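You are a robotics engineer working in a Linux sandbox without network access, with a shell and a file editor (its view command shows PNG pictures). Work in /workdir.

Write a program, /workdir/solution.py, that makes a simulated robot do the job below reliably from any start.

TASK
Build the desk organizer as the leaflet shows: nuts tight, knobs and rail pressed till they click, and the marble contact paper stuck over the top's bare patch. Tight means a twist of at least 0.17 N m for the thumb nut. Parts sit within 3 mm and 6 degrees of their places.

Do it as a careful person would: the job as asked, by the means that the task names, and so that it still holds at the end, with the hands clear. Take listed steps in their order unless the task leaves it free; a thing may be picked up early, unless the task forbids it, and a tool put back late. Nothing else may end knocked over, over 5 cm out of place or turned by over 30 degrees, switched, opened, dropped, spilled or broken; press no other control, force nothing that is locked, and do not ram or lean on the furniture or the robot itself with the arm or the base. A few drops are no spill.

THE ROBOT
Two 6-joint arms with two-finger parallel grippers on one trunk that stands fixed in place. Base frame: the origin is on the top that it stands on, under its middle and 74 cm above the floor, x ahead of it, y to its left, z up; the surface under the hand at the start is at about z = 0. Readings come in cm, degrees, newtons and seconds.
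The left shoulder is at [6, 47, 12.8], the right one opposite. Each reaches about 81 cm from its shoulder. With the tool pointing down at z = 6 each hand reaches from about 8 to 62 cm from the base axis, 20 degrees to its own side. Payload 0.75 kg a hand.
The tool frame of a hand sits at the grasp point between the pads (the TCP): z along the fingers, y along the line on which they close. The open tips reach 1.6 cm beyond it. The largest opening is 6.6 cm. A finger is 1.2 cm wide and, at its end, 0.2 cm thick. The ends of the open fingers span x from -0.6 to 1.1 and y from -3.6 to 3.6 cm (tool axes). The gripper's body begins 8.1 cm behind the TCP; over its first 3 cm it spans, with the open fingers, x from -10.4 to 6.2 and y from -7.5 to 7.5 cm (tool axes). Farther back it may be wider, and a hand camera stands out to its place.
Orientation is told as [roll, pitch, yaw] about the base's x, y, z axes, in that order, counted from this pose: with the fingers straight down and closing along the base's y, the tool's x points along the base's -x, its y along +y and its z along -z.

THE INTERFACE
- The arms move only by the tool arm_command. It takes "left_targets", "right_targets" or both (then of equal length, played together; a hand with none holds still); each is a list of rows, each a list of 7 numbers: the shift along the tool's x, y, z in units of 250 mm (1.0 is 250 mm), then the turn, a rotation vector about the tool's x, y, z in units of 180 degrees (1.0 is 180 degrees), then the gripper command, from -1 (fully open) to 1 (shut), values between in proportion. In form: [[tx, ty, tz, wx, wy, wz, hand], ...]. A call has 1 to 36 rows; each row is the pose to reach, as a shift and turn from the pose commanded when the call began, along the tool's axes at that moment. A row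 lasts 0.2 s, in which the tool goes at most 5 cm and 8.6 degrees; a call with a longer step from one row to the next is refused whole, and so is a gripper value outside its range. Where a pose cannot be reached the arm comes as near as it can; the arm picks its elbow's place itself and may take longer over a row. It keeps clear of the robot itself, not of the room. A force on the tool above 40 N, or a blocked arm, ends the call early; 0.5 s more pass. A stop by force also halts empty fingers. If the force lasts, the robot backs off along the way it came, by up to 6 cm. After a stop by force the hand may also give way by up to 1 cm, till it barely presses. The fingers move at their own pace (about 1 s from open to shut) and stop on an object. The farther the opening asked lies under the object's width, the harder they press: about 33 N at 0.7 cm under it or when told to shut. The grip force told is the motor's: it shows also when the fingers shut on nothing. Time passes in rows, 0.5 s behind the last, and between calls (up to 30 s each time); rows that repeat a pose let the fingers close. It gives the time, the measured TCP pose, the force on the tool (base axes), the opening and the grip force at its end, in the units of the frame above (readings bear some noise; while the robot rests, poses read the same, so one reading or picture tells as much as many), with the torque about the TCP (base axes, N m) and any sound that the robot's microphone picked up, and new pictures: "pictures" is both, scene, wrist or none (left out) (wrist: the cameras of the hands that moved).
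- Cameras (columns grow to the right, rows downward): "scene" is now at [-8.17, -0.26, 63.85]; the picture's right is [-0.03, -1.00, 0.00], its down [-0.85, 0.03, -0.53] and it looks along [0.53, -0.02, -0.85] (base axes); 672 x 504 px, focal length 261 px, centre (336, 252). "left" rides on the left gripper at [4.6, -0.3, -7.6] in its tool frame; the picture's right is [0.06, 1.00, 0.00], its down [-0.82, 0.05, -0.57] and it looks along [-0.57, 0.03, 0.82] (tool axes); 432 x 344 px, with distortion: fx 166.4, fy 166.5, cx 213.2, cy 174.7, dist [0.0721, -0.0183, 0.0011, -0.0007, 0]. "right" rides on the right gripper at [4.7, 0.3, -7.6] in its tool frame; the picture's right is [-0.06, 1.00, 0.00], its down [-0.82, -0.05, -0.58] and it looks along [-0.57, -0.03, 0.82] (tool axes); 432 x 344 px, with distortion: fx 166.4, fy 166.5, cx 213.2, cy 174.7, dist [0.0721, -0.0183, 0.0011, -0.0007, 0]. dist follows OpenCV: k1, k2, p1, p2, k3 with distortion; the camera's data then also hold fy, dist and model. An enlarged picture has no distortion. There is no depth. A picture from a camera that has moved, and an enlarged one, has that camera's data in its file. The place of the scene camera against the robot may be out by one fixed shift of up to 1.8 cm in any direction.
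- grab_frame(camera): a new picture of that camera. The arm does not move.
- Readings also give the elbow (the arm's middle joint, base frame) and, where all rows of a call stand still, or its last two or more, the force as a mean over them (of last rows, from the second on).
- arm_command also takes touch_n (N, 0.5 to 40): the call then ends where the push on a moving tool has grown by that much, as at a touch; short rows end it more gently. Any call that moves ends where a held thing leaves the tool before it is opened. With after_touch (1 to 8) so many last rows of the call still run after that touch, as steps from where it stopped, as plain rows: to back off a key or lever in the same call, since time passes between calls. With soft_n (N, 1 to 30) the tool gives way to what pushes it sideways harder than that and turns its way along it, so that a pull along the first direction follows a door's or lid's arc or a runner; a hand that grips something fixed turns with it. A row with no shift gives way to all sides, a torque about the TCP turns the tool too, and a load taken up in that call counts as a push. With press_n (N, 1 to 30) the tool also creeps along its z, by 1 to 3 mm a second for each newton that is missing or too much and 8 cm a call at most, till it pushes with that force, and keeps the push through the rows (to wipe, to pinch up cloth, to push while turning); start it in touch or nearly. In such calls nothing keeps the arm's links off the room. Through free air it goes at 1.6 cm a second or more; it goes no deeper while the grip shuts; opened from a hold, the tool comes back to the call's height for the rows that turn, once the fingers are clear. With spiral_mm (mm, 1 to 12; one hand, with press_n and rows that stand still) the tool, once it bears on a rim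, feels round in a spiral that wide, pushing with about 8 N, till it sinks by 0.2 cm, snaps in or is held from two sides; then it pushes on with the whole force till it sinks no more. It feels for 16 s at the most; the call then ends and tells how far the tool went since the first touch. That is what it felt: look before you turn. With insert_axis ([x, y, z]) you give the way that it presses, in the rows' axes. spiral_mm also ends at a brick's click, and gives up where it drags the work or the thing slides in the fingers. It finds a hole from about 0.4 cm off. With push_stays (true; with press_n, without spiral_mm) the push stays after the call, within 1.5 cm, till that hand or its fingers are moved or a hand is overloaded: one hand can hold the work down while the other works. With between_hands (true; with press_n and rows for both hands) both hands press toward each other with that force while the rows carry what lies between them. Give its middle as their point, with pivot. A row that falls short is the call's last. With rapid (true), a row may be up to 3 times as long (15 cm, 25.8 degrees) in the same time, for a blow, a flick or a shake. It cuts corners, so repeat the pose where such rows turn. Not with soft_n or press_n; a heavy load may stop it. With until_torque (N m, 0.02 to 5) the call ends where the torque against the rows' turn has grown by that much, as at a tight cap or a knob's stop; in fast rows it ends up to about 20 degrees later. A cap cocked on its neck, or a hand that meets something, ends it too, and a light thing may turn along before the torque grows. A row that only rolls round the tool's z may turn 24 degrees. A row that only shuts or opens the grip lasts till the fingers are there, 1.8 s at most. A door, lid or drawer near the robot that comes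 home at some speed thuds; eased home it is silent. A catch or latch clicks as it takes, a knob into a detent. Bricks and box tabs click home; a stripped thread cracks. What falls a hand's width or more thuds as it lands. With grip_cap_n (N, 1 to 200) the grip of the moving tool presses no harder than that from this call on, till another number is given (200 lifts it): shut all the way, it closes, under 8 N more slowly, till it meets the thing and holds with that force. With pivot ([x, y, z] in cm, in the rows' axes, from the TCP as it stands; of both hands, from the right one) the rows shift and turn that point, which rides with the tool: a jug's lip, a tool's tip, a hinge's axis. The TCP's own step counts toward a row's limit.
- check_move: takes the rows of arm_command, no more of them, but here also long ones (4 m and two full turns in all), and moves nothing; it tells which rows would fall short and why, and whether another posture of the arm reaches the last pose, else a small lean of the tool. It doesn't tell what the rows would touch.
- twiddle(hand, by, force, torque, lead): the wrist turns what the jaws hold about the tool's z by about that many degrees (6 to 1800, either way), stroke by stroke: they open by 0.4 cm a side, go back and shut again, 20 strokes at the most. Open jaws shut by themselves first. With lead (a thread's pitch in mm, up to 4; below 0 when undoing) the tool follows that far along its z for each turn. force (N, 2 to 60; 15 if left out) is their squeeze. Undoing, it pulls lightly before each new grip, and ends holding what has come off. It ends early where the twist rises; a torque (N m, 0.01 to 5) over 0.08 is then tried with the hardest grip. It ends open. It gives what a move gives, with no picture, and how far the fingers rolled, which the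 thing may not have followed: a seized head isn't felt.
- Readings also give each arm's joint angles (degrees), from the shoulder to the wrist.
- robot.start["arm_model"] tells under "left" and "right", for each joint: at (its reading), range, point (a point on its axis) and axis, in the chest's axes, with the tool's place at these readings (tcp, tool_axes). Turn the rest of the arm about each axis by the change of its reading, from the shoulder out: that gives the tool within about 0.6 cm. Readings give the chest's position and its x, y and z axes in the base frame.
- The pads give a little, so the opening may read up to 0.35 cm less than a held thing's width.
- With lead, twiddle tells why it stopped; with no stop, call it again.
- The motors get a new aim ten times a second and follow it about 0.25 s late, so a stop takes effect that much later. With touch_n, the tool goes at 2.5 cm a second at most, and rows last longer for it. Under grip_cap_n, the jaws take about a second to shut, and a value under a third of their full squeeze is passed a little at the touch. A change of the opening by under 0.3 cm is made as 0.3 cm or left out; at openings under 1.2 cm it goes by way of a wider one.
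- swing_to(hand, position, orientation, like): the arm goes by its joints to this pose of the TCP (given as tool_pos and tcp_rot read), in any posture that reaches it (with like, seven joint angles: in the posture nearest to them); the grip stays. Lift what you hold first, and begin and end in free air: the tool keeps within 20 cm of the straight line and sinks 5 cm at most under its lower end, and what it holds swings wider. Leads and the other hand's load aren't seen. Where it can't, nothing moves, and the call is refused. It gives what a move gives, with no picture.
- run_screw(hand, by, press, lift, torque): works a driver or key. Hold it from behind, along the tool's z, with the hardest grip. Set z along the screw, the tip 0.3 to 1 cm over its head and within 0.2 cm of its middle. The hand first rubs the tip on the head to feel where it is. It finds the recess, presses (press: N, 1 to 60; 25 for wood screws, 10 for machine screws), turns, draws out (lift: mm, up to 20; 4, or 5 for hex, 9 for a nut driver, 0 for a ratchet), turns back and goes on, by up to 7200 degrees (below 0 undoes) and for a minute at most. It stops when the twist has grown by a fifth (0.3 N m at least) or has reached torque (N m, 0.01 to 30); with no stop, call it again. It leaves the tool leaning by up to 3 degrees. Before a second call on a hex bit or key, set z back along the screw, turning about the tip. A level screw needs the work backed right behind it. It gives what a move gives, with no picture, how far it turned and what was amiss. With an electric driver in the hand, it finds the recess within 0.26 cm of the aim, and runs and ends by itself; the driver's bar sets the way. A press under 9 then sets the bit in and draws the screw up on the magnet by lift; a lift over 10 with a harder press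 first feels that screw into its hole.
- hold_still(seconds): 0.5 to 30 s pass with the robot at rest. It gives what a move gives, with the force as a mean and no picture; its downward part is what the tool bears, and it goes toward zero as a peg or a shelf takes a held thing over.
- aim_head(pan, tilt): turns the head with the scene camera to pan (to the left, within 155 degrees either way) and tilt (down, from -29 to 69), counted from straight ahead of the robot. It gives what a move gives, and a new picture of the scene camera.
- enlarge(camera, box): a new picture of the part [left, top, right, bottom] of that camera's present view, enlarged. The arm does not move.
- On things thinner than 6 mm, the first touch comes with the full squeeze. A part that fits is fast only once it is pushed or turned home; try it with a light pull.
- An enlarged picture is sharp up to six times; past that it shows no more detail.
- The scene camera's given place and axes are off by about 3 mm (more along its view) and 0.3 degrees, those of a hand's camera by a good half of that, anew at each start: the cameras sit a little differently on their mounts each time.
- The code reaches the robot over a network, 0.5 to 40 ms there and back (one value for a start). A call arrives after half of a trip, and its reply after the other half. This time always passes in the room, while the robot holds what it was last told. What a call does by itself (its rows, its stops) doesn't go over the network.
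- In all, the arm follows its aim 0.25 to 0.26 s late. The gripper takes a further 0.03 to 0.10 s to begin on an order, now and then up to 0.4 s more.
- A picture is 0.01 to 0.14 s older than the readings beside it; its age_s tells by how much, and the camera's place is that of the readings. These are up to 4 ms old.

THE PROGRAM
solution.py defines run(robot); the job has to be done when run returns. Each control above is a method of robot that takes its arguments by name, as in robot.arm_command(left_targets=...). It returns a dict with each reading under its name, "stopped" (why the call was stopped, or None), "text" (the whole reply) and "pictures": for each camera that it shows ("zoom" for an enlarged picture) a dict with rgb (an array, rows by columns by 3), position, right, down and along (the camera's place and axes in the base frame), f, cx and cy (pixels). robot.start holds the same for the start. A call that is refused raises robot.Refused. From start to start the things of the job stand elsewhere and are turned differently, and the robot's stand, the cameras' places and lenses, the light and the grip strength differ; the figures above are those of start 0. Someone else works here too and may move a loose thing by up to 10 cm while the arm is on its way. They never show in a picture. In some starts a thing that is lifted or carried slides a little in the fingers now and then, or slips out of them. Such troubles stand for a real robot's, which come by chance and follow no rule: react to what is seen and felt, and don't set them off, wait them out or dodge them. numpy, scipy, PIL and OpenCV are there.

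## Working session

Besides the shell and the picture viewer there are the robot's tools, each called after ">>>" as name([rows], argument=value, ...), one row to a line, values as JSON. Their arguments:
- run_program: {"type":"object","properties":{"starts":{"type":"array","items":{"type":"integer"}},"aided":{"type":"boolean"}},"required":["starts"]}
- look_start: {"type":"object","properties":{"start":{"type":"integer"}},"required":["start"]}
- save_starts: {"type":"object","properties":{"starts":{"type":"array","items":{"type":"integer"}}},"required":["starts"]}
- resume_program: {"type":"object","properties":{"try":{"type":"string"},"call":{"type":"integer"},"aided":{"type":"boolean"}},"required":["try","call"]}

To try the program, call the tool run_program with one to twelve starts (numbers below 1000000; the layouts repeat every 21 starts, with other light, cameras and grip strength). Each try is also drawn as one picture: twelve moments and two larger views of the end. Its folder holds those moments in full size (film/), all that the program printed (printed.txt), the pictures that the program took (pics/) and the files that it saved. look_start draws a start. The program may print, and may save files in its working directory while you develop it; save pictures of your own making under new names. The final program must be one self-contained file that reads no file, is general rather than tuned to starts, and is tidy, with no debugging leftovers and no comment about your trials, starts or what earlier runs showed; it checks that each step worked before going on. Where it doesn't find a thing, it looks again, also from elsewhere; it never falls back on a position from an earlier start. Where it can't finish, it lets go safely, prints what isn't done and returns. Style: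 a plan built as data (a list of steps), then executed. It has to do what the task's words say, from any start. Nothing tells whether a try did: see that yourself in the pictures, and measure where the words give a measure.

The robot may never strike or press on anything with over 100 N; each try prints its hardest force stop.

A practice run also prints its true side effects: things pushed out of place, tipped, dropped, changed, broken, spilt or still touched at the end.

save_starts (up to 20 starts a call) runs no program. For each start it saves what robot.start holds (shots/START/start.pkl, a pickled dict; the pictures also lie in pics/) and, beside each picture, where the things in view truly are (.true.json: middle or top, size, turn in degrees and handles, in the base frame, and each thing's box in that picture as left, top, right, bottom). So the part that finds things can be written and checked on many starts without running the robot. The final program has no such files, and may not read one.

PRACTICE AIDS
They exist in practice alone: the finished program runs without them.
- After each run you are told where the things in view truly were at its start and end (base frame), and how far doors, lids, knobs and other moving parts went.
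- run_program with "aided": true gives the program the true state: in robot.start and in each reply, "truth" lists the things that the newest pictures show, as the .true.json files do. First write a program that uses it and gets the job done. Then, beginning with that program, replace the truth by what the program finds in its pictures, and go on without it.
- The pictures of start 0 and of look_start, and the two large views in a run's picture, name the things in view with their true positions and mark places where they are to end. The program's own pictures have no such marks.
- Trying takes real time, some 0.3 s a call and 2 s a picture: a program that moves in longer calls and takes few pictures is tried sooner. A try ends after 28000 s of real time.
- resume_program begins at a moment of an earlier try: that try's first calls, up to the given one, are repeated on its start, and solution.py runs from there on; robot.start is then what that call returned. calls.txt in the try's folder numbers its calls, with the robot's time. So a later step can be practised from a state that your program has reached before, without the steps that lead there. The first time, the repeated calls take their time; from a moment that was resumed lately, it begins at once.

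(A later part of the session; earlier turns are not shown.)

```bash
cd /workdir; cat src/b_vision.py
```

```text
from a_geom import *


# ----------------------------------------------------------------------------
# Seeing: pictures with their cameras, shapes made of edges, and the fit of one to the other.
# ----------------------------------------------------------------------------

def camera_pose(picture):
    axes = np.column_stack([picture["right"], picture["down"], picture["along"]])
    return pose(picture["position"], Rotation.from_matrix(axes).as_matrix())


class View:
    """A picture without distortion, and the pose of its camera as well as it is known."""

    def __init__(self, picture, camera):
        self.pose = camera
        self.f = float(picture["f"])
        self.centre = np.array([picture["cx"], picture["cy"]]) - 0.5
        self.rgb = picture["rgb"]
        if "dist" in picture:
            lens = np.array([[self.f, 0, self.centre[0]], [0, self.f, self.centre[1]], [0, 0, 1]])
            self.rgb = cv2.undistort(self.rgb, lens, np.asarray(picture["dist"], float))
        self.size = np.array(self.rgb.shape[1::-1])
        self.white = np.ones(3, np.float32)
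        self.masked = None
        self._log = None

    @property
    def log(self):
        """Logarithm of the white-balanced picture."""
        if self._log is None:
            self._log = np.log(cv2.GaussianBlur(self.rgb.astype(np.float32), (0, 0), 0.7) / self.white + 8)
        return self._log

    def pixels(self, seen):
        """Pixels of points that are given in the camera's frame."""
        return self.centre + self.f * seen[..., :2] / np.maximum(seen[..., 2:], 0.2)

    def project(self, points):
        return self.pixels(apply(inv(self.pose), points))

    def rays(self, pixels):
        flat = (np.asarray(pixels, float) - self.centre) / self.f
        return np.concatenate([flat, np.ones_like(flat[..., :1])], axis=-1) @ self.pose[:3, :3].T

    def on_level(self, pixels, height):
        rays = self.rays(pixels)
        return self.pose[:3, 3] + rays * (height - self.pose[2, 3]) / np.minimum(rays[..., 2:], -1e-3)

    def holds(self, pixels, border=0):
        return np.all((pixels >= border) & (pixels <= self.size - 1 - border), axis=-1)


def sample(image, pixels):
    pixels = np.asarray(pixels, np.float32)
    grid = pixels.reshape(len(pixels), -1, 2)
    values = cv2.remap(image, grid, None, cv2.INTER_LINEAR, borderMode=cv2.BORDER_REPLICATE)
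    return values.reshape(pixels.shape[:-1] + image.shape[2:])


def shows(colour, log):
    """How well pixels fit a colour; glare fits any."""
    return np.maximum(colour(log), 0.8 * ramp(log[..., 1], 5.37, 5.48))


def behind_boxes(points, eye, boxes):
    """Which points are hidden from the eye by any of the boxes (pose, half sizes)."""
    hidden = np.zeros(len(points), bool)
    for place, half in boxes:
        back = inv(place)
        start = apply(back, eye)
        way = apply(back, points) - start
        way[np.abs(way) < 1e-9] = 1e-9
        a, b = -(start + half) / way, (half - start) / way
        enter, leave = np.minimum(a, b).max(axis=1), np.maximum(a, b).min(axis=1)
        hidden |= (enter < leave) & (leave > 0) & (enter < 1)
    return hidden


class Shape:
    """The edges by which a part is recognised, and the boxes by which it hides others."""

    def __init__(self, spacing=0.4):
        self.spacing = spacing
        self.rows = np.zeros((0, 4, 3))
        self.rods = []
        self.boxes = []

    def add(self, points, tangents, face_a, face_b):
        self.rows = np.concatenate([self.rows, np.stack(np.broadcast_arrays(points, tangents, face_a, face_b), 1)])
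        return self

    def steps(self, length):
        count = max(2, int(round(length / self.spacing)))
        return ((np.arange(count) + 0.5) / count)[:, None]

    def line(self, a, b, face_a, face_b):
        a, b = np.array(a, float), np.array(b, float)
        return self.add(a + self.steps(norm(b - a)) * (b - a), unit(b - a), face_a, face_b)

    def rectangle(self, place, width, height):
        """An outline that lies in a face, which looks along the z axis of place."""
        corners = apply(place, np.array([[-1, -1, 0], [1, -1, 0], [1, 1, 0], [-1, 1, 0]]) * [width / 2, height / 2, 0])
        for k in range(4):
            self.line(corners[k - 1], corners[k], place[:3, 2], place[:3, 2])
        return self

    def circle(self, place, radius, rim=False):
        """A circle in a face; a rim is also seen from the side."""
        angles = 2 * np.pi * self.steps(max(2 * np.pi * radius, 16 * self.spacing))
        out = np.cos(angles) * place[:3, 0] + np.sin(angles) * place[:3, 1]
        return self.add(place[:3, 3] + radius * out, np.cross(place[:3, 2], out), place[:3, 2],
                        out if rim else place[:3, 2])

    def rod(self, a, b, radius, end_radius=None):
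        self.rods.append((np.array(a, float), np.array(b, float), radius, end_radius or radius))
        return self

    def solid(self, centre, size):
        self.boxes.append((pose(centre), np.array(size, float) / 2))
        return self

    def box(self, centre, size):
        half = np.diag(size) / 2
        for k, s, t in itertools.product(range(3), (-1, 1), (-1, 1)):
            middle = centre + s * half[k - 1] + t * half[k - 2]
            self.line(middle - half[k], middle + half[k], s * unit(half[k - 1]), t * unit(half[k - 2]))
        return self.solid(centre, size)

    def join(self, other, place):
        """Adds the edges of another shape."""
        points, *directions = other.rows.transpose(1, 0, 2) @ place[:3, :3].T
        return self.add(points + place[:3, 3], *directions)

    def blocks(self, place, margin=0.1):
        return [(place @ box, half + margin) for box, half in self.boxes]

    def outline(self, eye):
        """Points and tangents of the edges in sight, and the way out where an edge bounds the part."""
        points, tangents, face_a, face_b = self.rows.transpose(1, 0, 2)
        sight = unit(eye - points)
        a, b = (sight * face_a).sum(1), (sight * face_b).sum(1)
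        keep = (np.maximum(a, b) > 0.02) & ((np.minimum(a, b) <= 0) | (np.minimum(a, b) > 0.08))
        outward = (face_a + face_b) * (np.minimum(a, b) <= 0)[:, None]
        parts = [(points[keep], tangents[keep], outward[keep])]
        for start, end, radius, end_radius in self.rods:
            axis, share = unit(end - start), self.steps(norm(end - start))
            across = eye - start - axis * (axis @ (eye - start))
            level = radius + (end_radius - radius) * (axis @ (eye - start)) / norm(end - start)
            near = level / max(norm(across), 1e-6)
            for side in (-1, 1) if abs(near) < 0.9 else ():
                out = near * unit(across) + side * np.sqrt(1 - near ** 2) * np.cross(axis, unit(across))
                first, last = start + radius * out, end + end_radius * out
                parts.append(np.broadcast_arrays(first + share * (last - first), unit(last - first), out))
        points, tangents, outward = (np.concatenate(column) for column in zip(*parts))
        keep = ~behind_boxes(points, eye, self.blocks(np.eye(4), -0.02))
        return points[keep], tangents[keep], outward[keep]


@dataclass
class Sighting:
    """One shape in one view. place and camera give their poses from the numbers being fitted."""
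    view: View
    shape: Shape
    place: object
    camera: object = None
    blocks: list = field(default_factory=list)
    colour: object = None
    own: list = None
    count: int = 0
    support: float = 0.0

    def relative(self, x):
        return inv(self.camera(x) if self.camera else self.view.pose) @ self.place(x)

    def search(self, x, reach):
        """Looks for edges across the outline, up to reach cm to either side of it."""
        view, T = self.view, self.relative(x)
        eye = inv(T)[:3, 3]
        points, tangents, outward = self.shape.outline(eye)
        seen = apply(T, points)
        pixels = view.pixels(seen)
        along = view.pixels(apply(T, points + 0.01 * tangents)) - pixels
        keep = view.holds(pixels, 4) & (seen[:, 2] > 1) & (norm(along, axis=1) > 0.002 * view.f / seen[:, 2])
        keep &= ~behind_boxes(apply(self.place(x), points + 0.3 * unit(eye - points)), apply(self.place(x), eye), self.blocks)
        if view.masked is not None and keep.any():
            keep &= sample(view.masked, pixels) == 0
        self.points, self.origins, self.count = points[keep], pixels[keep], int(keep.sum())
        if not self.count:
            return
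        self.scale = view.f / np.median(seen[keep, 2])
        self.reach = reach = int(np.clip(reach * self.scale + 0.5, 3, 60))
        along = unit(along[keep])
        self.normals = along[:, ::-1] * [1, -1]
        side = np.sign(((view.pixels(apply(T, self.points + 0.01 * outward[keep])) - self.origins)
                        * self.normals).sum(1).round(7))
        self.normals[side < 0] *= -1
        offsets = np.arange(-reach - 3, reach + 3.1, 0.5 if reach < 8 else 1.0)
        lines = self.origins[:, None] + offsets[:, None] * self.normals[:, None]
        profile = np.mean([sample(view.log, lines + k * along[:, None]) for k in (-1.5, 0, 1.5)], axis=0)
        slope = np.gradient(profile, offsets, axis=1)
        grey = slope.mean(axis=2, keepdims=True)
        steep = np.sqrt(grey[..., 0] ** 2 + 3 * ((slope - grey) ** 2).sum(axis=2))
        before, after = np.roll(steep, 1, axis=1), np.roll(steep, -1, axis=1)
        strength = np.tanh(steep / 0.06) * (steep > 0.012) * (steep >= before) * (steep > after)
        strength *= (np.abs(offsets) <= reach) * (0.4 + 0.6 * steep / (steep.max(axis=1, keepdims=True) + 1e-9))
        if self.colour:
            match, step = shows(self.colour, profile), int(2.5 / (offsets[1] - offsets[0]))
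            inner, outer = np.roll(match, step, axis=1), np.roll(match, -step, axis=1)
            strength *= np.where(side[:, None] == 0, np.maximum(inner, outer), inner * (1 - 0.5 * outer))
        best = np.argsort(-strength, axis=1)[:, :6]
        peak = offsets + (offsets[1] - offsets[0]) * (before - after) / np.minimum(2 * (before + after - 2 * steep), -1e-9)
        self.offsets = np.clip(np.take_along_axis(peak, best, 1), -reach - 1, reach + 1)
        self.strength = np.take_along_axis(strength, best, 1)

    def linearised(self, x):
        """How far the outline has moved across itself since the search, and how each number moves it."""
        def across(numbers):
            return ((self.view.pixels(apply(self.relative(numbers), self.points)) - self.origins) * self.normals).sum(1)

        now, jacobian = across(x), np.zeros((self.count, len(x)))
        for k in self.own or range(len(x)):
            jacobian[:, k] = (across(x + 1e-3 * (np.arange(len(x)) == k)) - now) / 1e-3
        return now, jacobian

    def equations(self, x, share):
        """Normal equations that draw the outline to the edges found within this share of the reach."""
        if not self.count:
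            self.support = 0.0
            return 0.0, 0.0
        now, jacobian = self.linearised(x)
        blur = max(share * self.reach, 0.8)
        misses = self.offsets - now[:, None]
        odds = self.strength * np.exp(-0.5 * (misses / blur) ** 2)
        self.miss = (odds ** 2 * misses).sum(1) / ((odds ** 2).sum(1) + 1e-30)
        self.trust = odds.max(1) / (odds.max(1) + 0.08)
        self.support = float(np.mean(self.trust > 0.4))
        weighted = jacobian * (self.trust / (4 * blur ** 2))[:, None]
        return weighted.T @ jacobian, weighted.T @ self.miss


def support(sightings):
    """The share of the outlines that lies on edges."""
    return sum(s.support * s.count for s in sightings) / (sum(s.count for s in sightings) + 3)


def fit(sightings, spread, reaches, start=None):
    """The numbers, expected within spread of zero, at which the shapes lie on their edges; and how well they are known."""
    prior = np.diag(1 / np.square(np.asarray(spread, float)))
    x = np.zeros(len(prior)) if start is None else np.array(start, float)
    for reach in reaches:
        for sighting in sightings:
            sighting.search(x, reach)
        for share in (0.55, 0.37, 0.25):
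            equations = [sighting.equations(x, share) for sighting in sightings]
            information = sum(e[0] for e in equations) + 0 * prior
            x = x + np.linalg.solve(information + prior, sum(e[1] for e in equations) - prior @ x)
    return x, information


def scan(sightings, x, spans, reach):
    """Tries all values of some numbers (index: span) that move the outline by up to reach cm, and keeps the best."""
    grid = np.array(list(itertools.product(np.linspace(-1, 1, 15), repeat=len(spans))), np.float32)
    steps, score = grid * np.float32(list(spans.values())), 0 * grid[:, 0]
    for sighting in sightings:
        sighting.search(x, 1.3 * reach)
        if sighting.count:
            skip = 1 + sighting.count // 70
            moved = steps @ np.float32(sighting.linearised(x)[1][::skip, list(spans)]).T
            misses = np.float32(sighting.offsets[::skip].T[:, None]) - moved
            width = np.float32(max(1.5, 0.15 * reach * sighting.scale))
            score += skip * (np.float32(sighting.strength[::skip].T[:, None]) / (1 + (misses / width) ** 2)).max(0).sum(1)
    x = x.copy()
    x[list(spans)] += steps[np.argmax((score + 1) * (1 - 0.03 * (grid ** 2).sum(1)))]
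    return x
```

```bash
cd /workdir; cat src/c_parts.py src/e_survey.py
```

```text
from b_vision import *


# ----------------------------------------------------------------------------
# The kit: colours, shapes, and where the leaflet puts each part.
# The base's x runs towards the cups, its y towards the back.
# ----------------------------------------------------------------------------

def green(log):
    return ramp(log[..., 1] - log[..., 0], 0.05, 0.13) * ramp(log[..., 1] - log[..., 2], -0.07, 0.0)


def pink(log):
    return ramp(log[..., 0] - 2 * log[..., 1] + log[..., 2], 0.08, 0.16) * ramp(log[..., 0] - log[..., 1], 0.08, 0.16)


def yellow(log):
    return ramp(2 * log[..., 1] - log[..., 0] - log[..., 2], 0.1, 0.25) * ramp(log[..., 0] - log[..., 1], -0.04, 0.06)


def brown(log):
    return ramp(log[..., 0] - log[..., 2], 0.15, 0.25) * ramp(log[..., 1] - log[..., 2], 0.04, 0.1)


def blue(log):
    return ramp(log[..., 2] - log[..., 1], 0.12, 0.22)


def plain(log):
    return ramp(np.ptp(log, axis=-1), 0.4, 0.25)


COLOURS = {"upright": green, "drawer": pink, "nut": yellow, "knob": yellow, "rail": yellow, "block": brown, "bag": brown,
           "stand": plain}

ROUND = ("nut", "knob", "tall cup", "short cup")
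SMALL = (*ROUND, "rail", "drawer")
PANELS = ("upright", "back", "top")
DECK = 1.6
SLOT_DEPTH = 0.6
MIDDLE = -3.4
STUD_X = 10.2
STUD_TOP = 8.4
ROOF = DECK - SLOT_DEPTH + 5.6 + 0.8
RAIL_Y = 4.6
PATCH_Y = -1.0
PEG = 0.7
TOP_SEAT = shift(MIDDLE, 0, ROOF - 0.4)
PAPER_EDGE = np.array([0, 3.7, 0])


def make_base():
    shape = Shape(0.5).box(np.array([0, 0, DECK - 0.6]), [31, 12, 1.2])
    for k in (-1, 0, 1):
        shape.rectangle(shift(MIDDLE + 8 * k, -0.4, DECK), 0.88, 9.48)
    shape.rectangle(shift(MIDDLE, 4.9, DECK), 16.88, 0.47)
    for k in (-1, 1):
        shape.circle(shift(12.5, 2.9 * k, DECK), 2.25)
        x = MIDDLE + STUD_X * k
        for low, high in itertools.pairwise([DECK + 0.3, *np.linspace(ROOF, STUD_TOP - 0.2, 5)]):
            shape.rod([x, 0, low], [x, 0, high], 0.26)
        shape.solid([x, 0, STUD_TOP / 2], [0.35, 0.35, STUD_TOP])
    return shape


def make_top():
    shape = Shape(0.5).box(np.zeros(3), [22.8, 11.6, 0.8]).rectangle(shift(0, PATCH_Y, 0.4), 15.0, 6.8)
    for k in (-1, 1):
        shape.circle(shift(STUD_X * k, 0, 0.4), 0.38).circle(shift(7 * k, RAIL_Y, 0.4), 0.34)
    return shape


def make_paper():
    """The outline leaves out the end that is bent up in the fingers."""
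    shape = Shape(0.3).rectangle(np.eye(4), 15.6, 7.4).solid([0, 0, 0], [15.6, 7.4, 0.03])
    shape.rows = shape.rows[shape.rows[:, 0, 0] < 3]
    return shape


def make_drawer():
    """x across, y towards the open side, z out of the front."""
    shape = Shape(0.35).box(np.array([0, 0, 4.4]), [7, 4.7, 0.9]).box(np.array([0, -0.2, -0.45]), [7, 4.3, 8.8])
    return shape.circle(shift(z=4.85), 0.34).rectangle(frame([0, 1.95, -0.25], EY, EZ), 6.2, 8.4)


def lathe(shape, profile, x=0.0):
    """Adds round pieces (bottom, top, radius) on an upright axis."""
    for low, high, radius in profile:
        shape.rod([x, 0, low], [x, 0, high], radius)
        shape.circle(shift(x, 0, high), radius, rim=True).circle(shift(x, 0, low) @ TOOL_DOWN, radius, rim=True)
        for yaw in (0, 45, 90, 135):
            shape.boxes.append((flat_pose(x, 0, yaw, (low + high) / 2),
                                np.array([0.92 * radius, 0.38 * radius, (high - low) / 2])))
    return shape


def make_cup(height):
    return lathe(Shape(0.3), [(0, height, 2.2)]).circle(shift(z=height), 1.9)


def make_rail():
    shape = Shape(0.2).rod([-6.2, 0, 3.8], [6.2, 0, 3.8], 0.3).solid([0, 0, 3.8], [14, 0.42, 0.42])
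    for x in (-7, 7):
        shape.rod([x, 0, 0.9], [x, 0, 3.1], 0.3).solid([x, 0, 2.3], [0.42, 0.42, 3])
        lathe(shape, [(0.05, PEG, 0.29), (PEG, 0.9, 0.55)], x)
    return shape


def make_block():
    shape = Shape(0.4).box(np.array([0, 0, 0.9]), [18.0, 7.0, 1.8])
    for k in (-1, 1):
        shape.circle(shift(7 * k, 1.8, 1.8), 0.34).circle(shift(3.5 * k, -2.2, 1.8), 0.34)
    return shape


def make_leaflet():
    face = turn(EX, 64) @ shift(y=15.15)
    shape = Shape(0.7).rectangle(face, 42.5, 30.3)
    shape.boxes.append((face @ shift(z=-3), np.array([21.25, 15.15, 3])))
    return shape.rectangle(face @ shift(y=-1.15), 20.4, 26.4).rectangle(face @ shift(y=-1.15), 40.8, 8.8)


def make_fingers():
    shape = Shape(0.12)
    for s in (-1, 1):
        low, high = (-0.1, 3.307 * s, 1.6), (0.815, 3.307 * s, 1.6)
        shape.line(low, high, -s * EY, EZ).line(low, (-1.3, 3.63 * s, -1.5), -s * EY, np.array([-0.9, 0, 0.4]))
        shape.line((0.815, 3.507 * s, 1.6), (1.206, 4.6 * s, -0.5), EX, np.array([0, 0.8 * s, 0.6]))
    return shape


SHAPES = {
    "base": make_base(),
    "upright": Shape(0.3).box(np.zeros(3), [9.4, 0.8, 5.6]),
    "back": Shape(0.3).box(np.zeros(3), [16.8, 0.4, 5.6]),
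    "top": make_top(),
    "nut": lathe(Shape(0.15), [(0, 1.1, 0.79), (1.12, 2.06, 1.23)]),
    "paper": make_paper(),
    "rail": make_rail(),
    "drawer": make_drawer(),
    "knob": lathe(Shape(0.12), [(0.05, PEG, 0.29), (PEG, 0.9, 0.65), (1.72, 2.54, 0.88)]).rod([0, 0, 1.1], [0, 0, 1.7], 0.4),
    "tall cup": make_cup(9.0),
    "short cup": make_cup(4.5),
    "rack": Shape(0.6).box(np.array([0, -6.8, 1.15]), [22.8, 17.2, 2.3]),
    "stand": Shape(0.5).box(np.array([0, 0, 3.0]), [16.6, 5.6, 6.0]),
    "block": make_block(),
    "leaflet": make_leaflet(),
    "bag": Shape(0.8).box(np.array([0, 0, 8.0]), [28.0, 15.0, 16.0]),
}
# Where parts are kept: in the rack, on the peeling stand and in the block.
HOMES = [("rack", "top", shift(z=6.6) @ turn(EX, 90)), ("rack", "back", shift(0, -4.6, 3.6)),
         *(("rack", "upright", shift(x, y, 3.6)) for x, y in ((-6.3, -13.8), (6.3, -13.8), (0, -9.2))),
         ("stand", "paper", shift(0, -1.75, 6.0)), ("block", "rail", shift(0, 1.8, 1.8 - PEG)),
         *(("block", "knob", shift(x, -2.2, 1.8 - PEG)) for x in (-3.5, 3.5))]
for keeper, kept, home in HOMES[:6]:
    SHAPES[keeper].join(SHAPES[kept], home)
FINGERS = make_fingers()
BULK = {kind: np.concatenate([apply(box, grid_points(-half, half, 2.0)) for box, half in shape.boxes[::2 if kind in ROUND else 1]])
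        for kind, shape in SHAPES.items()}
# The paper hangs from its end while it is carried.
BULK["paper"] = grid_points([2, -3.7, -14], [7.8, 3.7, 0], 2.0)
# How a part may be put down on the desk, and how it may be found there.
STANCES = {"drawer": [shift(z=4.85), shift(z=2.35) @ turn(EX, 90)], "rail": [shift(0, 2, 0.62) @ turn(EX, 95), np.eye(4)],
           "upright": [shift(z=2.8)], "back": [shift(z=2.8)], "top": [shift(z=5.8) @ turn(EX, 90)], "paper": [shift(z=3)]}
LIES = STANCES | dict.fromkeys((*PANELS, "paper"), [])


@dataclass(eq=False)
class Part:
    """A thing on the desk. It lies at pose, or sits at seat on the base, or is held at grasp in a hand."""
    kind: str
    pose: np.ndarray
    seat: np.ndarray = None
    grasp: np.ndarray = None
    clicked: bool = False
    # Of the last look: how many points of its outline were in sight, and the share of them that lay on edges.
    count: int = 0
    support: float = 0.0

    @property
    def shape(self):
        return SHAPES[self.kind]

    def bulk(self, place):
        """Points all over the part."""
        return apply(place, BULK[self.kind])

    def corners(self, place=None):
        return apply(self.pose if place is None else place, self.shape.rows[::3, 0])
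from e_shop import *


# ----------------------------------------------------------------------------
# Finding things on the desk.
# ----------------------------------------------------------------------------

# What there is, and how many of it, in the order in which it is looked for.
THINGS = {"leaflet": 1, "rack": 1, "upright": 3, "back": 1, "top": 1, "bag": 1, "block": 1, "drawer": 2,
          "stand": 1, "paper": 1, "short cup": 1, "tall cup": 1, "rail": 1, "nut": 2, "knob": 2}
FURNITURE = ("rack", "stand", "block", "leaflet", "bag")
HUES = COLOURS | {"base": green, "top": green, "short cup": blue, "rack": lambda log: np.maximum(green(log), brown(log))}


def edge_maps(view):
    """For each of eight directions, how surely an edge runs that way at each pixel."""
    grey = view.log.mean(axis=2, keepdims=True)
    picture = cv2.GaussianBlur(0.58 * grey + 1.73 * (view.log - grey), (0, 0), 0.8)
    du, dv = (cv2.Sobel(picture, -1, *order, scale=1 / 8) for order in ((1, 0), (0, 1)))
    uu, uv, vv = (du * du).sum(2), (du * dv).sum(2), (dv * dv).sum(2)
    strength, twice = 255 * ramp(np.sqrt(uu + vv), 0.012, 0.05), np.arctan2(-2 * uv, vv - uu)
    return [np.uint8(strength * ramp(np.cos(twice - np.float32(k * np.pi / 4)), 0.6, 0.9)) for k in range(8)]


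def unexplained(desk, view):
    """The pixels that lie neither on an arm nor on an edge of something known."""
    known = view.masked.copy()
    for part in desk.parts:
        sighting = Sighting(view, part.shape, lambda x: part.pose, blocks=desk.blocks(part))
        sighting.search(None, 0.0)
        for pixel in sighting.origins.round().astype(int).tolist():
            cv2.circle(known, pixel, 3, 1, -1)
    return known == 0


def guesses(desk, view, maps, kind, stance):
    """Where the outline of a thing in this stance runs along edges: a score, the spot in the line of sight, and the thing."""
    shape, eye = SHAPES[kind], view.pose[:3, 3]
    step, middle = 2 * shape.spacing, apply(stance, shape.boxes[0][0][:3, 3])
    spots = np.array(np.meshgrid(np.arange(-3, 72, step), np.arange(-64, 72, step), middle[2])).reshape(3, -1).T
    spots = spots[view.holds(view.project(spots))]
    reach = int(0.5 * step * view.f / np.median(apply(inv(view.pose), spots)[:, 2]) + 0.5)
    colour = HUES.get(kind, plain)
    spots = spots[cv2.dilate(colour(view.log), np.ones((25, 25)))[tuple(view.project(spots).astype(int).T[::-1])] > 0.8]
    hue = cv2.dilate(shows(colour, view.log), np.ones((5, 5))) * unexplained(desk, view)
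    disc = cv2.getStructuringElement(cv2.MORPH_ELLIPSE, (2 * reach + 1,) * 2)
    maps = np.array([cv2.blur(cv2.dilate(np.uint8(edges * hue), disc), disc.shape) for edges in maps])
    maps -= np.minimum(maps, np.roll(maps, 4, axis=0) // 2)
    maps[:, [0, -1]] = maps[:, :, [0, -1]] = 100
    spots = spots[~behind_boxes(spots, eye, desk.blocks(margin=0.4) + desk.fixtures)]
    radius = norm((apply(stance, BULK[kind]) - middle)[:, :2], axis=1).max()
    turns = spins(1 if kind in ROUND and abs(stance[2, 2]) > 0.99 else 2 * int(np.pi * radius / step))
    cells, found = (spots / (12 if turns[1:] else 3)).round() @ [1000, 1, 0], []
    for cell, spin in itertools.product(np.unique(cells), turns):
        near = spots[cells == cell]
        centre = near.mean(axis=0)
        T = pose(centre) @ spin @ pose(-middle) @ stance
        points, tangents, _ = shape.outline(apply(inv(T), eye))
        if len(points) and (kind != "leaflet" or T[0, 1] > 0.8):
            some = np.linspace(0, len(points) - 1, 60).astype(int)
            points, ahead = apply(T, points[some]), apply(T, (points + 0.01 * tangents)[some])
            ways = np.round(np.arctan2(*(view.project(ahead) - view.project(points)).T[::-1]) * 8 / np.pi).astype(int) % 8
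            u, v = np.clip(view.project(points + (near - centre)[:, None]) + 0.5, 0, view.size - 1).astype(int).transpose(2, 0, 1)
            scores = maps[ways, v, u].mean(axis=1) / 255
            part = Part(kind, pose(near[scores.argmax()] - centre) @ T)
            found.append((scores.max(), view.on_level(view.project(part.bulk(part.pose).mean(axis=0)), 2), part))
    return sorted(found, key=lambda option: -option[0])


def missing(desk, kind):
    return THINGS[kind] - len(desk.of_kind(kind))


def likeliest(desk, rivals, eyes, doubt):
    """Takes a closer look at a spot. Of the things that may be there, gives the one that is seen best, or none."""
    views = [desk.look(rivals[0].corners(), eye, 2.5) for eye in eyes]
    rivals = [part for part in rivals if desk.measure(views, {part: doubt}, 0.5 if part.kind in FURNITURE else FOUND)
              and part.count > len(part.shape.rows) / 8
              and all(gap(part.pose, other.pose)[0] > 1.5 for other in desk.loose(*SMALL, *PANELS))]
    return sorted(rivals, key=lambda part: part.count * part.shape.spacing * (part.support - 0.6))[-1:]


def search(desk, view, maps, eyes, kind):
    """The things of a kind that a view shows and that are not known yet, the surest first."""
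    alike = ("nut", "knob") if kind in ("nut", "knob") else [kind]
    options = sorted((option for other in alike for stance in LIES.get(other, spins(1))
                      for option in guesses(desk, view, maps, other, stance)), key=lambda option: -option[0])
    found = []
    for _ in range(6):
        if not options or options[0][0] < 0.25 or sum(part.support > 0.85 for part in found) >= missing(desk, kind):
            break
        rivals, (best, spot, _) = [], options[0]
        for score, middle, part in options:
            if score > 0.7 * best and norm(middle - spot) < 2.2 and all(
                    other.kind != part.kind or gap(other.pose, part.pose)[1] > 25 for other in rivals):
                rivals.append(part)
        found += [part for part in likeliest(desk, rivals[:6], eyes, 2.5 * SHAPES[kind].spacing + 0.2)
                  if part.kind == kind and all(gap(part.pose, other.pose)[0] > 2 for other in found)]
        note('  tried', kind, float(best), spot, [(p.kind, round(p.support, 2)) for p in rivals[:6]])
        options = [option for option in options if norm(option[1] - spot) >= 2.2]
    return sorted(found, key=lambda part: -part.support)


def hunt(desk, view, eyes, kinds):
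    """Looks for what is missing of these kinds: where it is kept, then all over a view."""
    maps = edge_maps(view)
    for kind in kinds:
        for place in [holder.pose @ home for keeper, kept, home in HOMES if kept == kind for holder in desk.of_kind(keeper)]:
            if missing(desk, kind):
                desk.parts += likeliest(desk, [Part(kind, place)], eyes, 0.3 if kind in SMALL else 0.8)
        if missing(desk, kind):
            desk.parts += search(desk, view, maps, eyes, kind)[:missing(desk, kind)]


def find_base(desk, view):
    """Finds the base anew, with all that is on it."""
    rest, before = copy.copy(desk), desk.base.pose
    rest.parts = desk.loose(*THINGS)
    for _, _, guess in guesses(rest, view, edge_maps(view), "base", np.eye(4))[:5]:
        desk.set_base(guess.pose)
        if desk.measure([desk.look(desk.base.corners(), border=2.5)], {desk.base: 1.5}):
            return
    desk.set_base(before)
    raise Trouble("the base is not in sight")


def find(desk, kind):
    """Looks for missing parts of a kind with the scene camera, and then with the hands behind what is in its way."""
    desk.clear_view()
    hunt(desk, desk.overview(), [None], [kind])
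    spots = np.array(list(itertools.product(range(-2, 67, 2), range(-60, 50, 2), [1.0])))
    screens = [desk.blocks(*desk.loose(*THINGS), margin=1)]
    screens += [part.shape.blocks(part.pose, 1) for part in desk.loose("stand", "drawer", "tall cup", "top", "rack", "block")]
    for screen in screens:
        hidden = spots[behind_boxes(spots, desk.scene_pose()[:3, 3], screen)]
        for arm in desk.nearest_arms(hidden) if len(hidden) else ():
            if missing(desk, kind) and not arm.held and desk.watch(arm, hidden, EZ, (50, 65, 85)):
                hunt(desk, desk.look(hidden, arm, 3), [arm], [kind])
                desk.retire(arm)
                break


def check_desk(desk):
    """Makes sure that the base and the loose parts are where they were, and looks for those that are not."""
    if not desk.measure([desk.look(desk.base.corners(), border=2.5)], {desk.base: 1.0}) and not desk.holder(desk.base):
        find_base(desk, desk.overview())
    quarters, gone = {}, set()
    for part in desk.loose(*SMALL):
        if not desk.holder(part):
            quarters.setdefault((part.pose[0, 3] > 32, part.pose[1, 3] > -12), []).append(part)
    for parts in quarters.values():
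        view = desk.look(np.concatenate([part.corners() for part in parts]), border=2.5)
        for part in parts:
            seen = copy.copy(part)
            desk.parts.remove(part)
            if desk.measure([view], {seen: 0.8}, 0.5) or seen.count < 40:
                desk.parts.append(part)
            else:
                gone.add(part.kind)
    if gone:
        note('gone', gone)
        hunt(desk, desk.overview(), [None], [kind for kind in THINGS if kind in gone])
```

```bash
cd /workdir; cat src/e_shop.py
```

```text
from d_arm import *


# ----------------------------------------------------------------------------
# The desk as the program knows it: cameras, calibration, parts, and free ways between them.
# ----------------------------------------------------------------------------

FOUND = 0.62
SPOTS = np.array(list(itertools.product(np.arange(8, 48, 1.5), np.arange(-42, 36, 1.5), [0.0])))
DESK_TOP = (shift(z=-50.35), [200, 200, 50])
# The arms keep off the sill, the wall and the things on the next table. These boxes count from the bag.
SURROUNDINGS = [(shift(45, 0, 65), [20, 200, 50]), (shift(50, 0, 0), [20, 200, 15]), (shift(5, -142, 0), [28, 20, 8])]


def distances(points, places, halves, radii=0.0):
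    """For each box, how far the nearest of the points is outside it."""
    places, halves = np.asarray(places), np.asarray(halves)
    over = np.abs(places[:, :3, :3].transpose(0, 2, 1) @ (points.T - places[:, :3, 3:])) - halves[..., None]
    return (norm(np.maximum(over, 0), axis=1) + np.minimum(over.max(axis=1), 0) - radii).min(axis=1)


def on_desk(x):
    return np.array([x[0], x[1], 0, 0, 0, x[2]])


def nudged(T, six):
    """A pose shifted and turned about its own origin, in the desk's axes."""
    return pose(T[:3, 3] + six[:3], rotation(six[3:]) @ T[:3, :3])


class Desk:
    SCENE_SPREAD = np.array([1.1, 1.1, 1.1, 0.3, 0.3, 0.3])

    def __init__(self, robot):
        self.robot = robot
        self.left, self.right = self.arms = Arm(robot, "left"), Arm(robot, "right")
        self.left.partner, self.right.partner = self.right, self.left
        self.parts = []
        self.fixtures = [(pose(arm.kin.shoulder * [1, 1, 0]), half) for arm in self.arms
                         for half in ([10.3, 10.3, 1], [6.5, 6.5, 8.5], [5.5, 5.5, 16])]
        self.fixtures += [(np.eye(4), [6, 6, 4.5]), (np.eye(4), [3.8, 3.8, 11]), beam(8 * EZ - EX, 64 * EZ - 14 * EX, 2.3)]
        self.base = Part("base", np.eye(4))
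        self.scene = robot.start["pictures"]["scene"]
        self.scene_errors = np.zeros(6)
        self.lenses = {arm.name: robot.start["pictures"][arm.name] for arm in self.arms}
        self.greys = {"scene": [], "left": [], "right": []}

    def of_kind(self, *kinds):
        return [part for part in self.parts if part.kind in kinds]

    def loose(self, *kinds):
        return [part for part in self.of_kind(*kinds) if part.seat is None]

    def seated(self, kind, seat):
        """The part of this kind that has been brought to a seat, or None."""
        return next((part for part in self.of_kind(kind) if part.seat is not None and gap(part.seat, seat)[0] < 7), None)

    def set_base(self, place):
        self.base.pose = place
        for part in self.parts:
            if part.seat is not None:
                part.pose = place @ part.seat

    # -- pictures --

    def scene_pose(self, errors=None):
        return nudged(camera_pose(self.scene), self.scene_errors if errors is None else errors)

    def look(self, points, arm=None, border=1.0):
        """An enlarged picture of these points, from a hand's camera or else from the scene camera."""
        name, lens = (arm.name, self.lenses[arm.name]) if arm else ("scene", self.scene)
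        camera = arm.tool @ arm.camera_in_hand() if arm else self.scene_pose()
        size = np.array(lens["rgb"].shape[1::-1], float)
        seen = apply(inv(camera), points)
        depth = np.maximum(seen[:, 2:], 2.0)
        low, high = (np.clip([lens["cx"], lens["cy"]] + lens["f"] * (seen[:, :2] + edge) / depth, 0, size)
                     for edge in (-border, border))
        low, high = low.min(axis=0), high.max(axis=0)
        half = size / 2 * max(((high - low) / size).max(), 1 / 7)
        middle = np.clip((low + high) / 2, half, size - half)
        box = np.concatenate([middle - half, middle + half]).round().astype(int).tolist()
        view = View(self.robot.enlarge(camera=name, box=box)["pictures"]["zoom"], camera)
        self.mask_arms(view, arm)
        self.balance(view, self.greys[name])
        return view

    def overview(self):
        """All that the scene camera sees, put together from nine enlarged pictures."""
        height, width = self.scene["rgb"].shape[:2]
        tiles = [[self.robot.enlarge(camera="scene", box=[u, v, u + width // 3, v + height // 3])["pictures"]["zoom"]
                  for u in range(0, width, width // 3)] for v in range(0, height, height // 3)]
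        rgb = np.vstack([np.hstack([tile["rgb"] for tile in row]) for row in tiles])
        view = View(tiles[0][0] | {"rgb": rgb}, self.scene_pose())
        self.mask_arms(view, None)
        self.balance(view, self.greys["scene"])
        for seam in range(-3, 3):
            view.masked[height + seam::height] = view.masked[:, width + seam::width] = 1
        return view

    def balance(self, view, greys):
        """Takes the colour of the bare desk, in the first pictures of a camera, for white."""
        if len(greys) < 7:
            spots = SPOTS[~behind_boxes(SPOTS, view.pose[:3, 3], self.blocks(margin=1))]
            pixels = view.project(spots)[view.holds(view.project(spots), 3)]
            if len(pixels) > 40:
                grey = np.median(sample(view.rgb, pixels), axis=0) + 1
                greys.append(grey / grey[1])
        view.white = np.float32(np.median(greys or [np.ones(3)], axis=0))

    def mask_arms(self, view, owner):
        view.masked = np.zeros(view.rgb.shape[:2], np.uint8)
        for arm in self.arms:
            levels = FINGER[:4 if arm is owner else None, 0]
            pieces = [apply(arm.tool, finger_points(arm.width, side, levels)) for side in (-1, 1)]
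            if arm is not owner:
                boxes = arm.boxes()
                pieces += [apply(place, CORNERS * half) for place, half in boxes[:4] + boxes[6:]]
            for piece in pieces:
                seen = apply(inv(view.pose), piece)
                if seen[:, 2].min() > 1:
                    cv2.fillConvexPoly(view.masked, cv2.convexHull(view.pixels(seen).astype(np.int32)), 1)
        view.masked = cv2.dilate(view.masked, np.ones((7, 7), np.uint8))

    def blocks(self, *but, margin=0.1):
        return [box for part in self.parts if part not in but for box in part.shape.blocks(part.pose, margin)]

    def freedom(self, part, doubt, first, rides):
        """A part's pose as a function of the fitted numbers, their spread, and the spans over which to try them."""
        own, holder, before, base = slice(first, first + 6), self.holder(part), part.pose, self.base.pose
        swing = min(np.degrees(1.3 * doubt / np.ptp(part.shape.rows[:, 0], axis=0).max()), 25)
        if holder:
            pad, swing = holder.tool @ pose(PAD), max(swing, 7 * doubt)
            rest = inv(pad) @ before
            return (lambda x: pad @ twist(x[own]) @ rest, [doubt / 2, 0.05, doubt / 2, 0.7, swing, 0.7],
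                    {first: doubt, first + 2: doubt, first + 4: swing})
        loose = [doubt / 2, *[min(5 * doubt, 3)] * 2] if part.seat is not None else [0.05, 1, 1] if part.kind in PANELS else [0.02] * 3
        return (lambda x: nudged(base, rides * x[:6]) @ inv(base) @ nudged(before, x[own]),
                [doubt, doubt, *loose, 0.01 if part.kind in ROUND else swing],
                {first: doubt, first + 1: doubt} | ({} if part.kind in ROUND else {first + 5: swing}))

    def measure(self, views, doubts, least=FOUND):
        """Corrects the poses of parts (part: by how many cm it may be out). Tells whether all of them were found."""
        RECORD(self, views, doubts)
        roofs = [top for top in self.of_kind("top") if top.seat is not None and self.base in doubts and top not in doubts]
        doubts = dict.fromkeys([self.base] * (self.base in doubts) + roofs, 0.06) | doubts
        places, spans, groups, spread = {}, {}, {}, []
        for k, (part, doubt) in enumerate(doubts.items()):
            rides = part.seat is not None and self.base in doubts
            places[part], own_spread, spans[part] = self.freedom(part, doubt, 6 * k, rides)
            spread += own_spread
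            groups[part] = [Sighting(view, part.shape, places[part], lambda x, n=n, view=view: view.pose @ twist(x[n:n + 6]),
                                     self.blocks(part), COLOURS.get(part.kind),
                                     [*range(6 * rides), *range(6 * k, 6 * k + 6), *range(n, n + 6)])
                            for n, view in zip(itertools.count(6 * len(doubts), 6), views)]
        for view in views:
            spread += [0.01] * 3 + [0.03] * 3 if view is views[0] else [0.07] * 3 + [0.15] * 3
        sightings, x = sum(groups.values(), []), np.zeros(len(spread))
        for roof in roofs:
            groups[roof] = groups[self.base] = groups[roof] + groups[self.base]
        for part, doubt in doubts.items():
            if doubt > 0.3:
                x = scan(groups[part], x, spans[part], doubt)
        x, _ = fit(sightings, spread, (0.4, 0.2, 0.1), x)
        SHOW(sightings, x)
        for part, group in groups.items():
            part.count, part.support = sum(sighting.count for sighting in group), support(group)
        found = [part for part in doubts if part.support > least]
        for k, part in enumerate(doubts):
            note('  measure', part.kind, support(groups[part]), [s.count for s in groups[part]], x[6 * k:6 * k + 6])
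        for part in found:
            self.put(part, places[part](x))
        return len(found) == len(doubts)

    def holder(self, part):
        return next((arm for arm in self.arms if arm.held is part), None)

    def put(self, part, place):
        """Notes that a part is at this pose."""
        part.pose = place = twist(twist_of(place))
        if self.holder(part):
            part.grasp = inv(self.holder(part).tool) @ place
        elif part is self.base:
            self.set_base(place)
        elif part.seat is not None:
            part.seat = inv(self.base.pose) @ place

    # -- calibration --

    def camera_for(self, numbers, arm, q):
        if arm is None:
            return self.scene_pose(numbers[34:40])
        errors = numbers[:17] if arm is self.left else numbers[17:34]
        return arm.camera_in_hand(errors) if q is None else arm.tool_at(q, errors) @ arm.camera_in_hand(errors)

    def adjust(self, records, base):
        """Fits the errors of both arms and all cameras to what the cameras saw of the base and the fingers."""
        spread = np.concatenate([Arm.SPREAD, Arm.SPREAD, self.SCENE_SPREAD, [3, 3, 3]])
        numbers = np.concatenate([self.left.errors, self.right.errors, self.scene_errors,
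                                  (self.base.pose - base)[:2, 3], [wrap(yaw_of(self.base.pose) - yaw_of(base))]])

        def miss(record, numbers):
            arm, q, seen, weight = record
            place = np.eye(4) if arm and q is None else nudged(base, on_desk(numbers[40:]))
            return weight @ twist_of(inv(place @ seen) @ self.camera_for(numbers, arm, q))

        for round_ in range(3):
            information, pull = np.diag(spread ** -2.0), -numbers / spread ** 2
            for record in records:
                now, jacobian = miss(record, numbers), np.zeros((6, len(numbers)))
                own = {self.left: range(17), self.right: range(17, 34), None: range(34, 40)}[record[0]]
                for k in [*own, 40, 41, 42]:
                    jacobian[:, k] = (miss(record, numbers + 1e-2 * np.eye(len(numbers))[k]) - now) / 1e-2
                trust = 1 / (1 + now @ now / 12) if round_ or record is not records[-1] else 1
                information += trust * jacobian.T @ jacobian
                pull -= trust * jacobian.T @ now
            numbers = numbers + np.linalg.solve(information, pull)
        self.left.errors, self.right.errors, self.scene_errors = numbers[:17], numbers[17:34], numbers[34:40]
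        for arm in self.arms:
            arm.tool = arm.tool_at(arm.q)
        self.set_base(nudged(base, on_desk(numbers[40:])))
        return [float(norm(miss(record, numbers))) for record in records]

    def locate_camera(self, view, shape, place, spread, reach, blocks=()):
        """The camera's pose against a shape that it sees, a weight for errors in it, and the fit's support."""
        sighting = Sighting(view, shape, lambda x: place, lambda x: view.pose @ twist(x), list(blocks))
        swivel = np.degrees(reach / norm((place - view.pose)[:3, 3]))
        sighting.colour = green if shape is self.base.shape else None
        x = scan([sighting], np.zeros(6), {3: swivel, 4: swivel, 5: swivel}, reach)
        sighting.colour = None
        x, information = fit([sighting], spread, np.geomspace(reach / 2, 0.05, 6), x)
        floor = np.diag(np.square([0.02, 0.02, 0.02, 0.06, 0.06, 0.1]))
        weight = np.linalg.cholesky(np.linalg.inv(np.linalg.inv(information + 1e-3 * np.eye(6)) + floor)).T
        return inv(place) @ view.pose @ twist(x), weight, sighting.support

    def viewpoints(self, arm):
        """Postures from which the hand's camera sees the base, as unlike each other as can be."""
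        found = []
        for heading, tilt, spin, distance in itertools.product(range(0, 360, 45), (12, 32, 50), (0, 90, 180, 270), (13, 20)):
            T = turn(EZ, heading) @ turn(EY, tilt) @ turn(EZ, spin) @ TOOL_DOWN
            T = pose(apply(self.base.pose, [0, 0, DECK]), T) @ shift(-1, 0, -distance)
            found += [q for q in arm.postures(T, 12) if 25 < q[4] and abs(q[3]) < 60 and abs(q[5]) < 110
                      and T[2, 3] > 11 and self.room(arm, [q]) > 3.5]
        scale = np.array([2, 1.5, 1, 1.5, 1.2, 0.5])
        chosen = [min(found, key=lambda q: norm((q - arm.q) * scale))]
        while len(chosen) < 6:
            chosen.append(max(found, key=lambda q: min(norm((q - c) * scale) for c in chosen)))
        tour = chosen[:1]
        for _ in range(5):
            tour.append(min((c for c in chosen if not any(c is t for t in tour)), key=lambda c: np.abs(c - tour[-1]).max()))
        return tour

    def calibrate(self, arms):
        """Finds the errors of the scene camera and of these arms, and corrects the parts that were seen with the old ones."""
        base, shape = self.base.pose, self.base.shape
        before = self.scene_pose()
        view = self.look(self.base.corners())
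        records = [(None, None, *self.locate_camera(view, shape, base, [3] * 6, 2.0, self.blocks(self.base))[:2])]
        misses = self.adjust(records, base)
        for arm in arms:
            for q in self.viewpoints(arm):
                self.travel(arm, q, rest=2)
                known = sum(record[0] is arm for record in records)
                if known == 0:
                    view = self.look(apply(arm.tool, FINGERS.rows[:, 0]), arm, 0.3)
                    view.pose, view.masked = arm.camera_in_hand(), None
                    records.append((arm, None, *self.locate_camera(view, FINGERS, np.eye(4), Arm.SPREAD[11:], 0.4)[:2]))
                view = self.look(self.base.corners(), arm, 1.5)
                seen, weight, support = self.locate_camera(view, shape, self.base.pose, [1.5] * 3 + [5] * 3,
                                                           3.5 if known < 4 else 1.5, self.blocks(self.base))
                if support > 0.7:
                    records.append((arm, arm.q, seen, weight))
                    misses = self.adjust(records, base)
                    note('cal', arm.name, round(support, 2), np.round(misses, 1))
            self.travel(arm, Arm.REST)
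        for part in self.parts:
            if part is not self.base:
                eye, ray = self.scene_pose()[:3, 3], (self.scene_pose() @ inv(before))[:3, :3] @ (part.pose - before)[:3, 3]
                part.pose = pose(eye + ray * (part.pose[2, 3] - eye[2]) / ray[2], part.pose)
        note('errors', self.left.errors, self.right.errors, self.scene_errors)
        if any(sum(record[0] is arm and miss < 6 for record, miss in zip(records, misses)) < 5 for arm in arms):
            raise Trouble("the hand cameras do not agree on where the base is")

    def watch(self, arm, points, side, rises=(25, 40, 55), beside=()):
        """Brings a hand's camera to where it sees these points, if it can be from along the line side.
        It leaves room for the postures beside, which the other arm is going to take."""
        middle = points.mean(axis=0)
        distance = np.clip(2 * norm(points - middle, axis=1).max(), 23, 28)
        taken = [box for q in (None, *beside) for box in arm.partner.boxes(q)]
        blocks, options = taken + self.blocks(arm.partner.held, margin=-0.1), []
        for heading, rise in itertools.product(range(0, 360, 20), rises):
            outward = (turn(EZ, heading) @ turn(EY, -rise))[:3, 0]
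            cost = 4 * behind_boxes(points, middle + distance * outward, blocks).mean() - 3 * abs(outward @ side)
            for flip, far in itertools.product((1, -1), (1.0, 1.3)):
                camera = frame(middle + far * distance * outward, -outward, flip * np.cross(outward, EZ))
                T = camera @ turn(EY, 12) @ pose(-arm.mount[:3, 3])
                options += [(cost + far + abs(q[3]) / 90 + (q[4] < 15), q) for q in arm.postures(T, 8)]
        for _, q in sorted(options, key=lambda option: option[0])[:90]:
            if distances(arm.body(q, hand_points(OPEN)[0])[0], *zip(*taken)).min() > 3.5 and self.room(arm, [q], OPEN) > 3:
                self.travel(arm, q, OPEN, rest=1)
                return True
        return False

    # -- free ways --

    def clearances(self, arm, path, opening=None, load=None, but=(), partner=True):
        """How near the hand, its load and the forearm come to each part along a path of joint angles; None is the rest."""
        local, radii = hand_points(arm.width if opening is None else opening)
        if load is not None:
            local, radii = np.concatenate([local, load]), np.append(radii, np.zeros(len(load)))
        radii = np.append(radii, [3.8] * 12)
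        spans = [4] * 12 + [12, 8 if load is None else 4 + norm(load, axis=1).max()]
        rows = [(None, *box) for box in [DESK_TOP] + self.fixtures + (arm.partner.boxes() if partner else [])]
        rows += [(part, *box) for part in self.parts if part is not arm.held and part not in but
                 and (part.kind != "paper" or part.seat is None)
                 for box in part.shape.blocks(part.pose, 0.0)]
        owners, places, halves = (np.array(column) for column in zip(*rows))
        least = np.full(len(rows), 5.0)
        for q in path:
            points, spine = arm.body(q, local)
            near = distances(spine, places, halves, spans) < least
            least[near] = np.minimum(least[near], distances(points, places[near], halves[near], radii))
        return {owners[k]: least[k] for k in np.argsort(-least)}

    def room(self, arm, path, opening=None, load=None):
        return min(self.clearances(arm, path, opening, load).values())

    def free_way(self, arm, start, end, opening):
        """Postures from start to end, raised at the shoulder over whatever is in between, and the room at each; or None."""
        load = arm.held.bulk(arm.held.grasp) if arm.held else None
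        count = int(max(np.abs(end - start).max() / 6, gap(arm.tool_at(start), arm.tool_at(end))[0] / 2.5)) + 2
        straight = np.linspace(start, end, count)
        ends = [min(self.room(arm, [q], opening, load), 3.0) - 0.3 for q in (start, end)]
        places = np.array([arm.tool_at(q)[:3, 3] for q in straight])
        wanted = np.minimum(2.7, np.minimum(ends[0] + 0.2 * norm(places - places[0], axis=1),
                                            ends[1] + 0.2 * norm(places - places[-1], axis=1)))
        steps, shoulder = np.abs(np.arange(count) - np.arange(count)[:, None]), np.eye(6)[1]
        raises, rooms, tried = np.zeros(count), np.zeros(count), np.full(count, -1.0)
        while (raises != tried).any():
            for k in np.flatnonzero(raises != tried):
                rooms[k], tried[k] = self.room(arm, [straight[k] - raises[k] * shoulder], opening, load), raises[k]
            raises = (raises + 3 * (rooms < wanted) - 2.5 * np.maximum(steps - 1, 0)).max(axis=1)
            if raises.max() > 45:
                return None
        return [*zip(straight - raises[:, None] * shoulder, np.minimum(rooms, np.append(ends[0], rooms[:-1]))), (end, ends[1])]

    def travel(self, arm, q, opening=None, rest=0):
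        """Takes the arm to a posture by its joints, if need be by way of postures in which it is drawn up."""
        arm.exit = None
        if not arm.aim_known:
            with contextlib.suppress(self.robot.Refused):
                arm.swing(arm.q)
        if opening is not None:
            arm.opening = opening
        drawn_up = [np.where([1, 0, 0, 0, 0, 1], end, Arm.REST) for end in (arm.goal, q)]
        for detour in ([], drawn_up[:1], drawn_up[1:], drawn_up):
            ways = [self.free_way(arm, *ends, max(arm.width, arm.opening)) for ends in itertools.pairwise([arm.goal, *detour, q])]
            if all(ways):
                path, rooms = zip(*sum(ways, []))
                arm.play(path, np.interp(rooms, [1.5, 4.5], [8, 24]), rest)
                if np.abs(arm.q - q).max() > 6:
                    note('posture missed', arm.q, q)
                    arm.swing(q)
                return
        raise Trouble(f"the {arm.name} arm finds no free way")

    def retire(self, arm):
        if np.abs(arm.q - Arm.REST).max() > 5:
            self.travel(arm, Arm.REST)

    def clear_view(self):
        """Takes both arms to rest, the higher hand first."""
        for arm in sorted(self.arms, key=lambda arm: -arm.tool[2, 3]):
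            with contextlib.suppress(Trouble):
                self.retire(arm)
        for arm in self.arms:
            self.retire(arm)

    def nearest_arms(self, points):
        return sorted(self.arms, key=lambda arm: norm(points.mean(axis=0) - arm.kin.shoulder))


def SHOW(*_):
    pass


RECORD = SHOW


def note(*words):
    print(*(np.round(w, 2) if isinstance(w, (np.ndarray, float)) else w for w in words))
```

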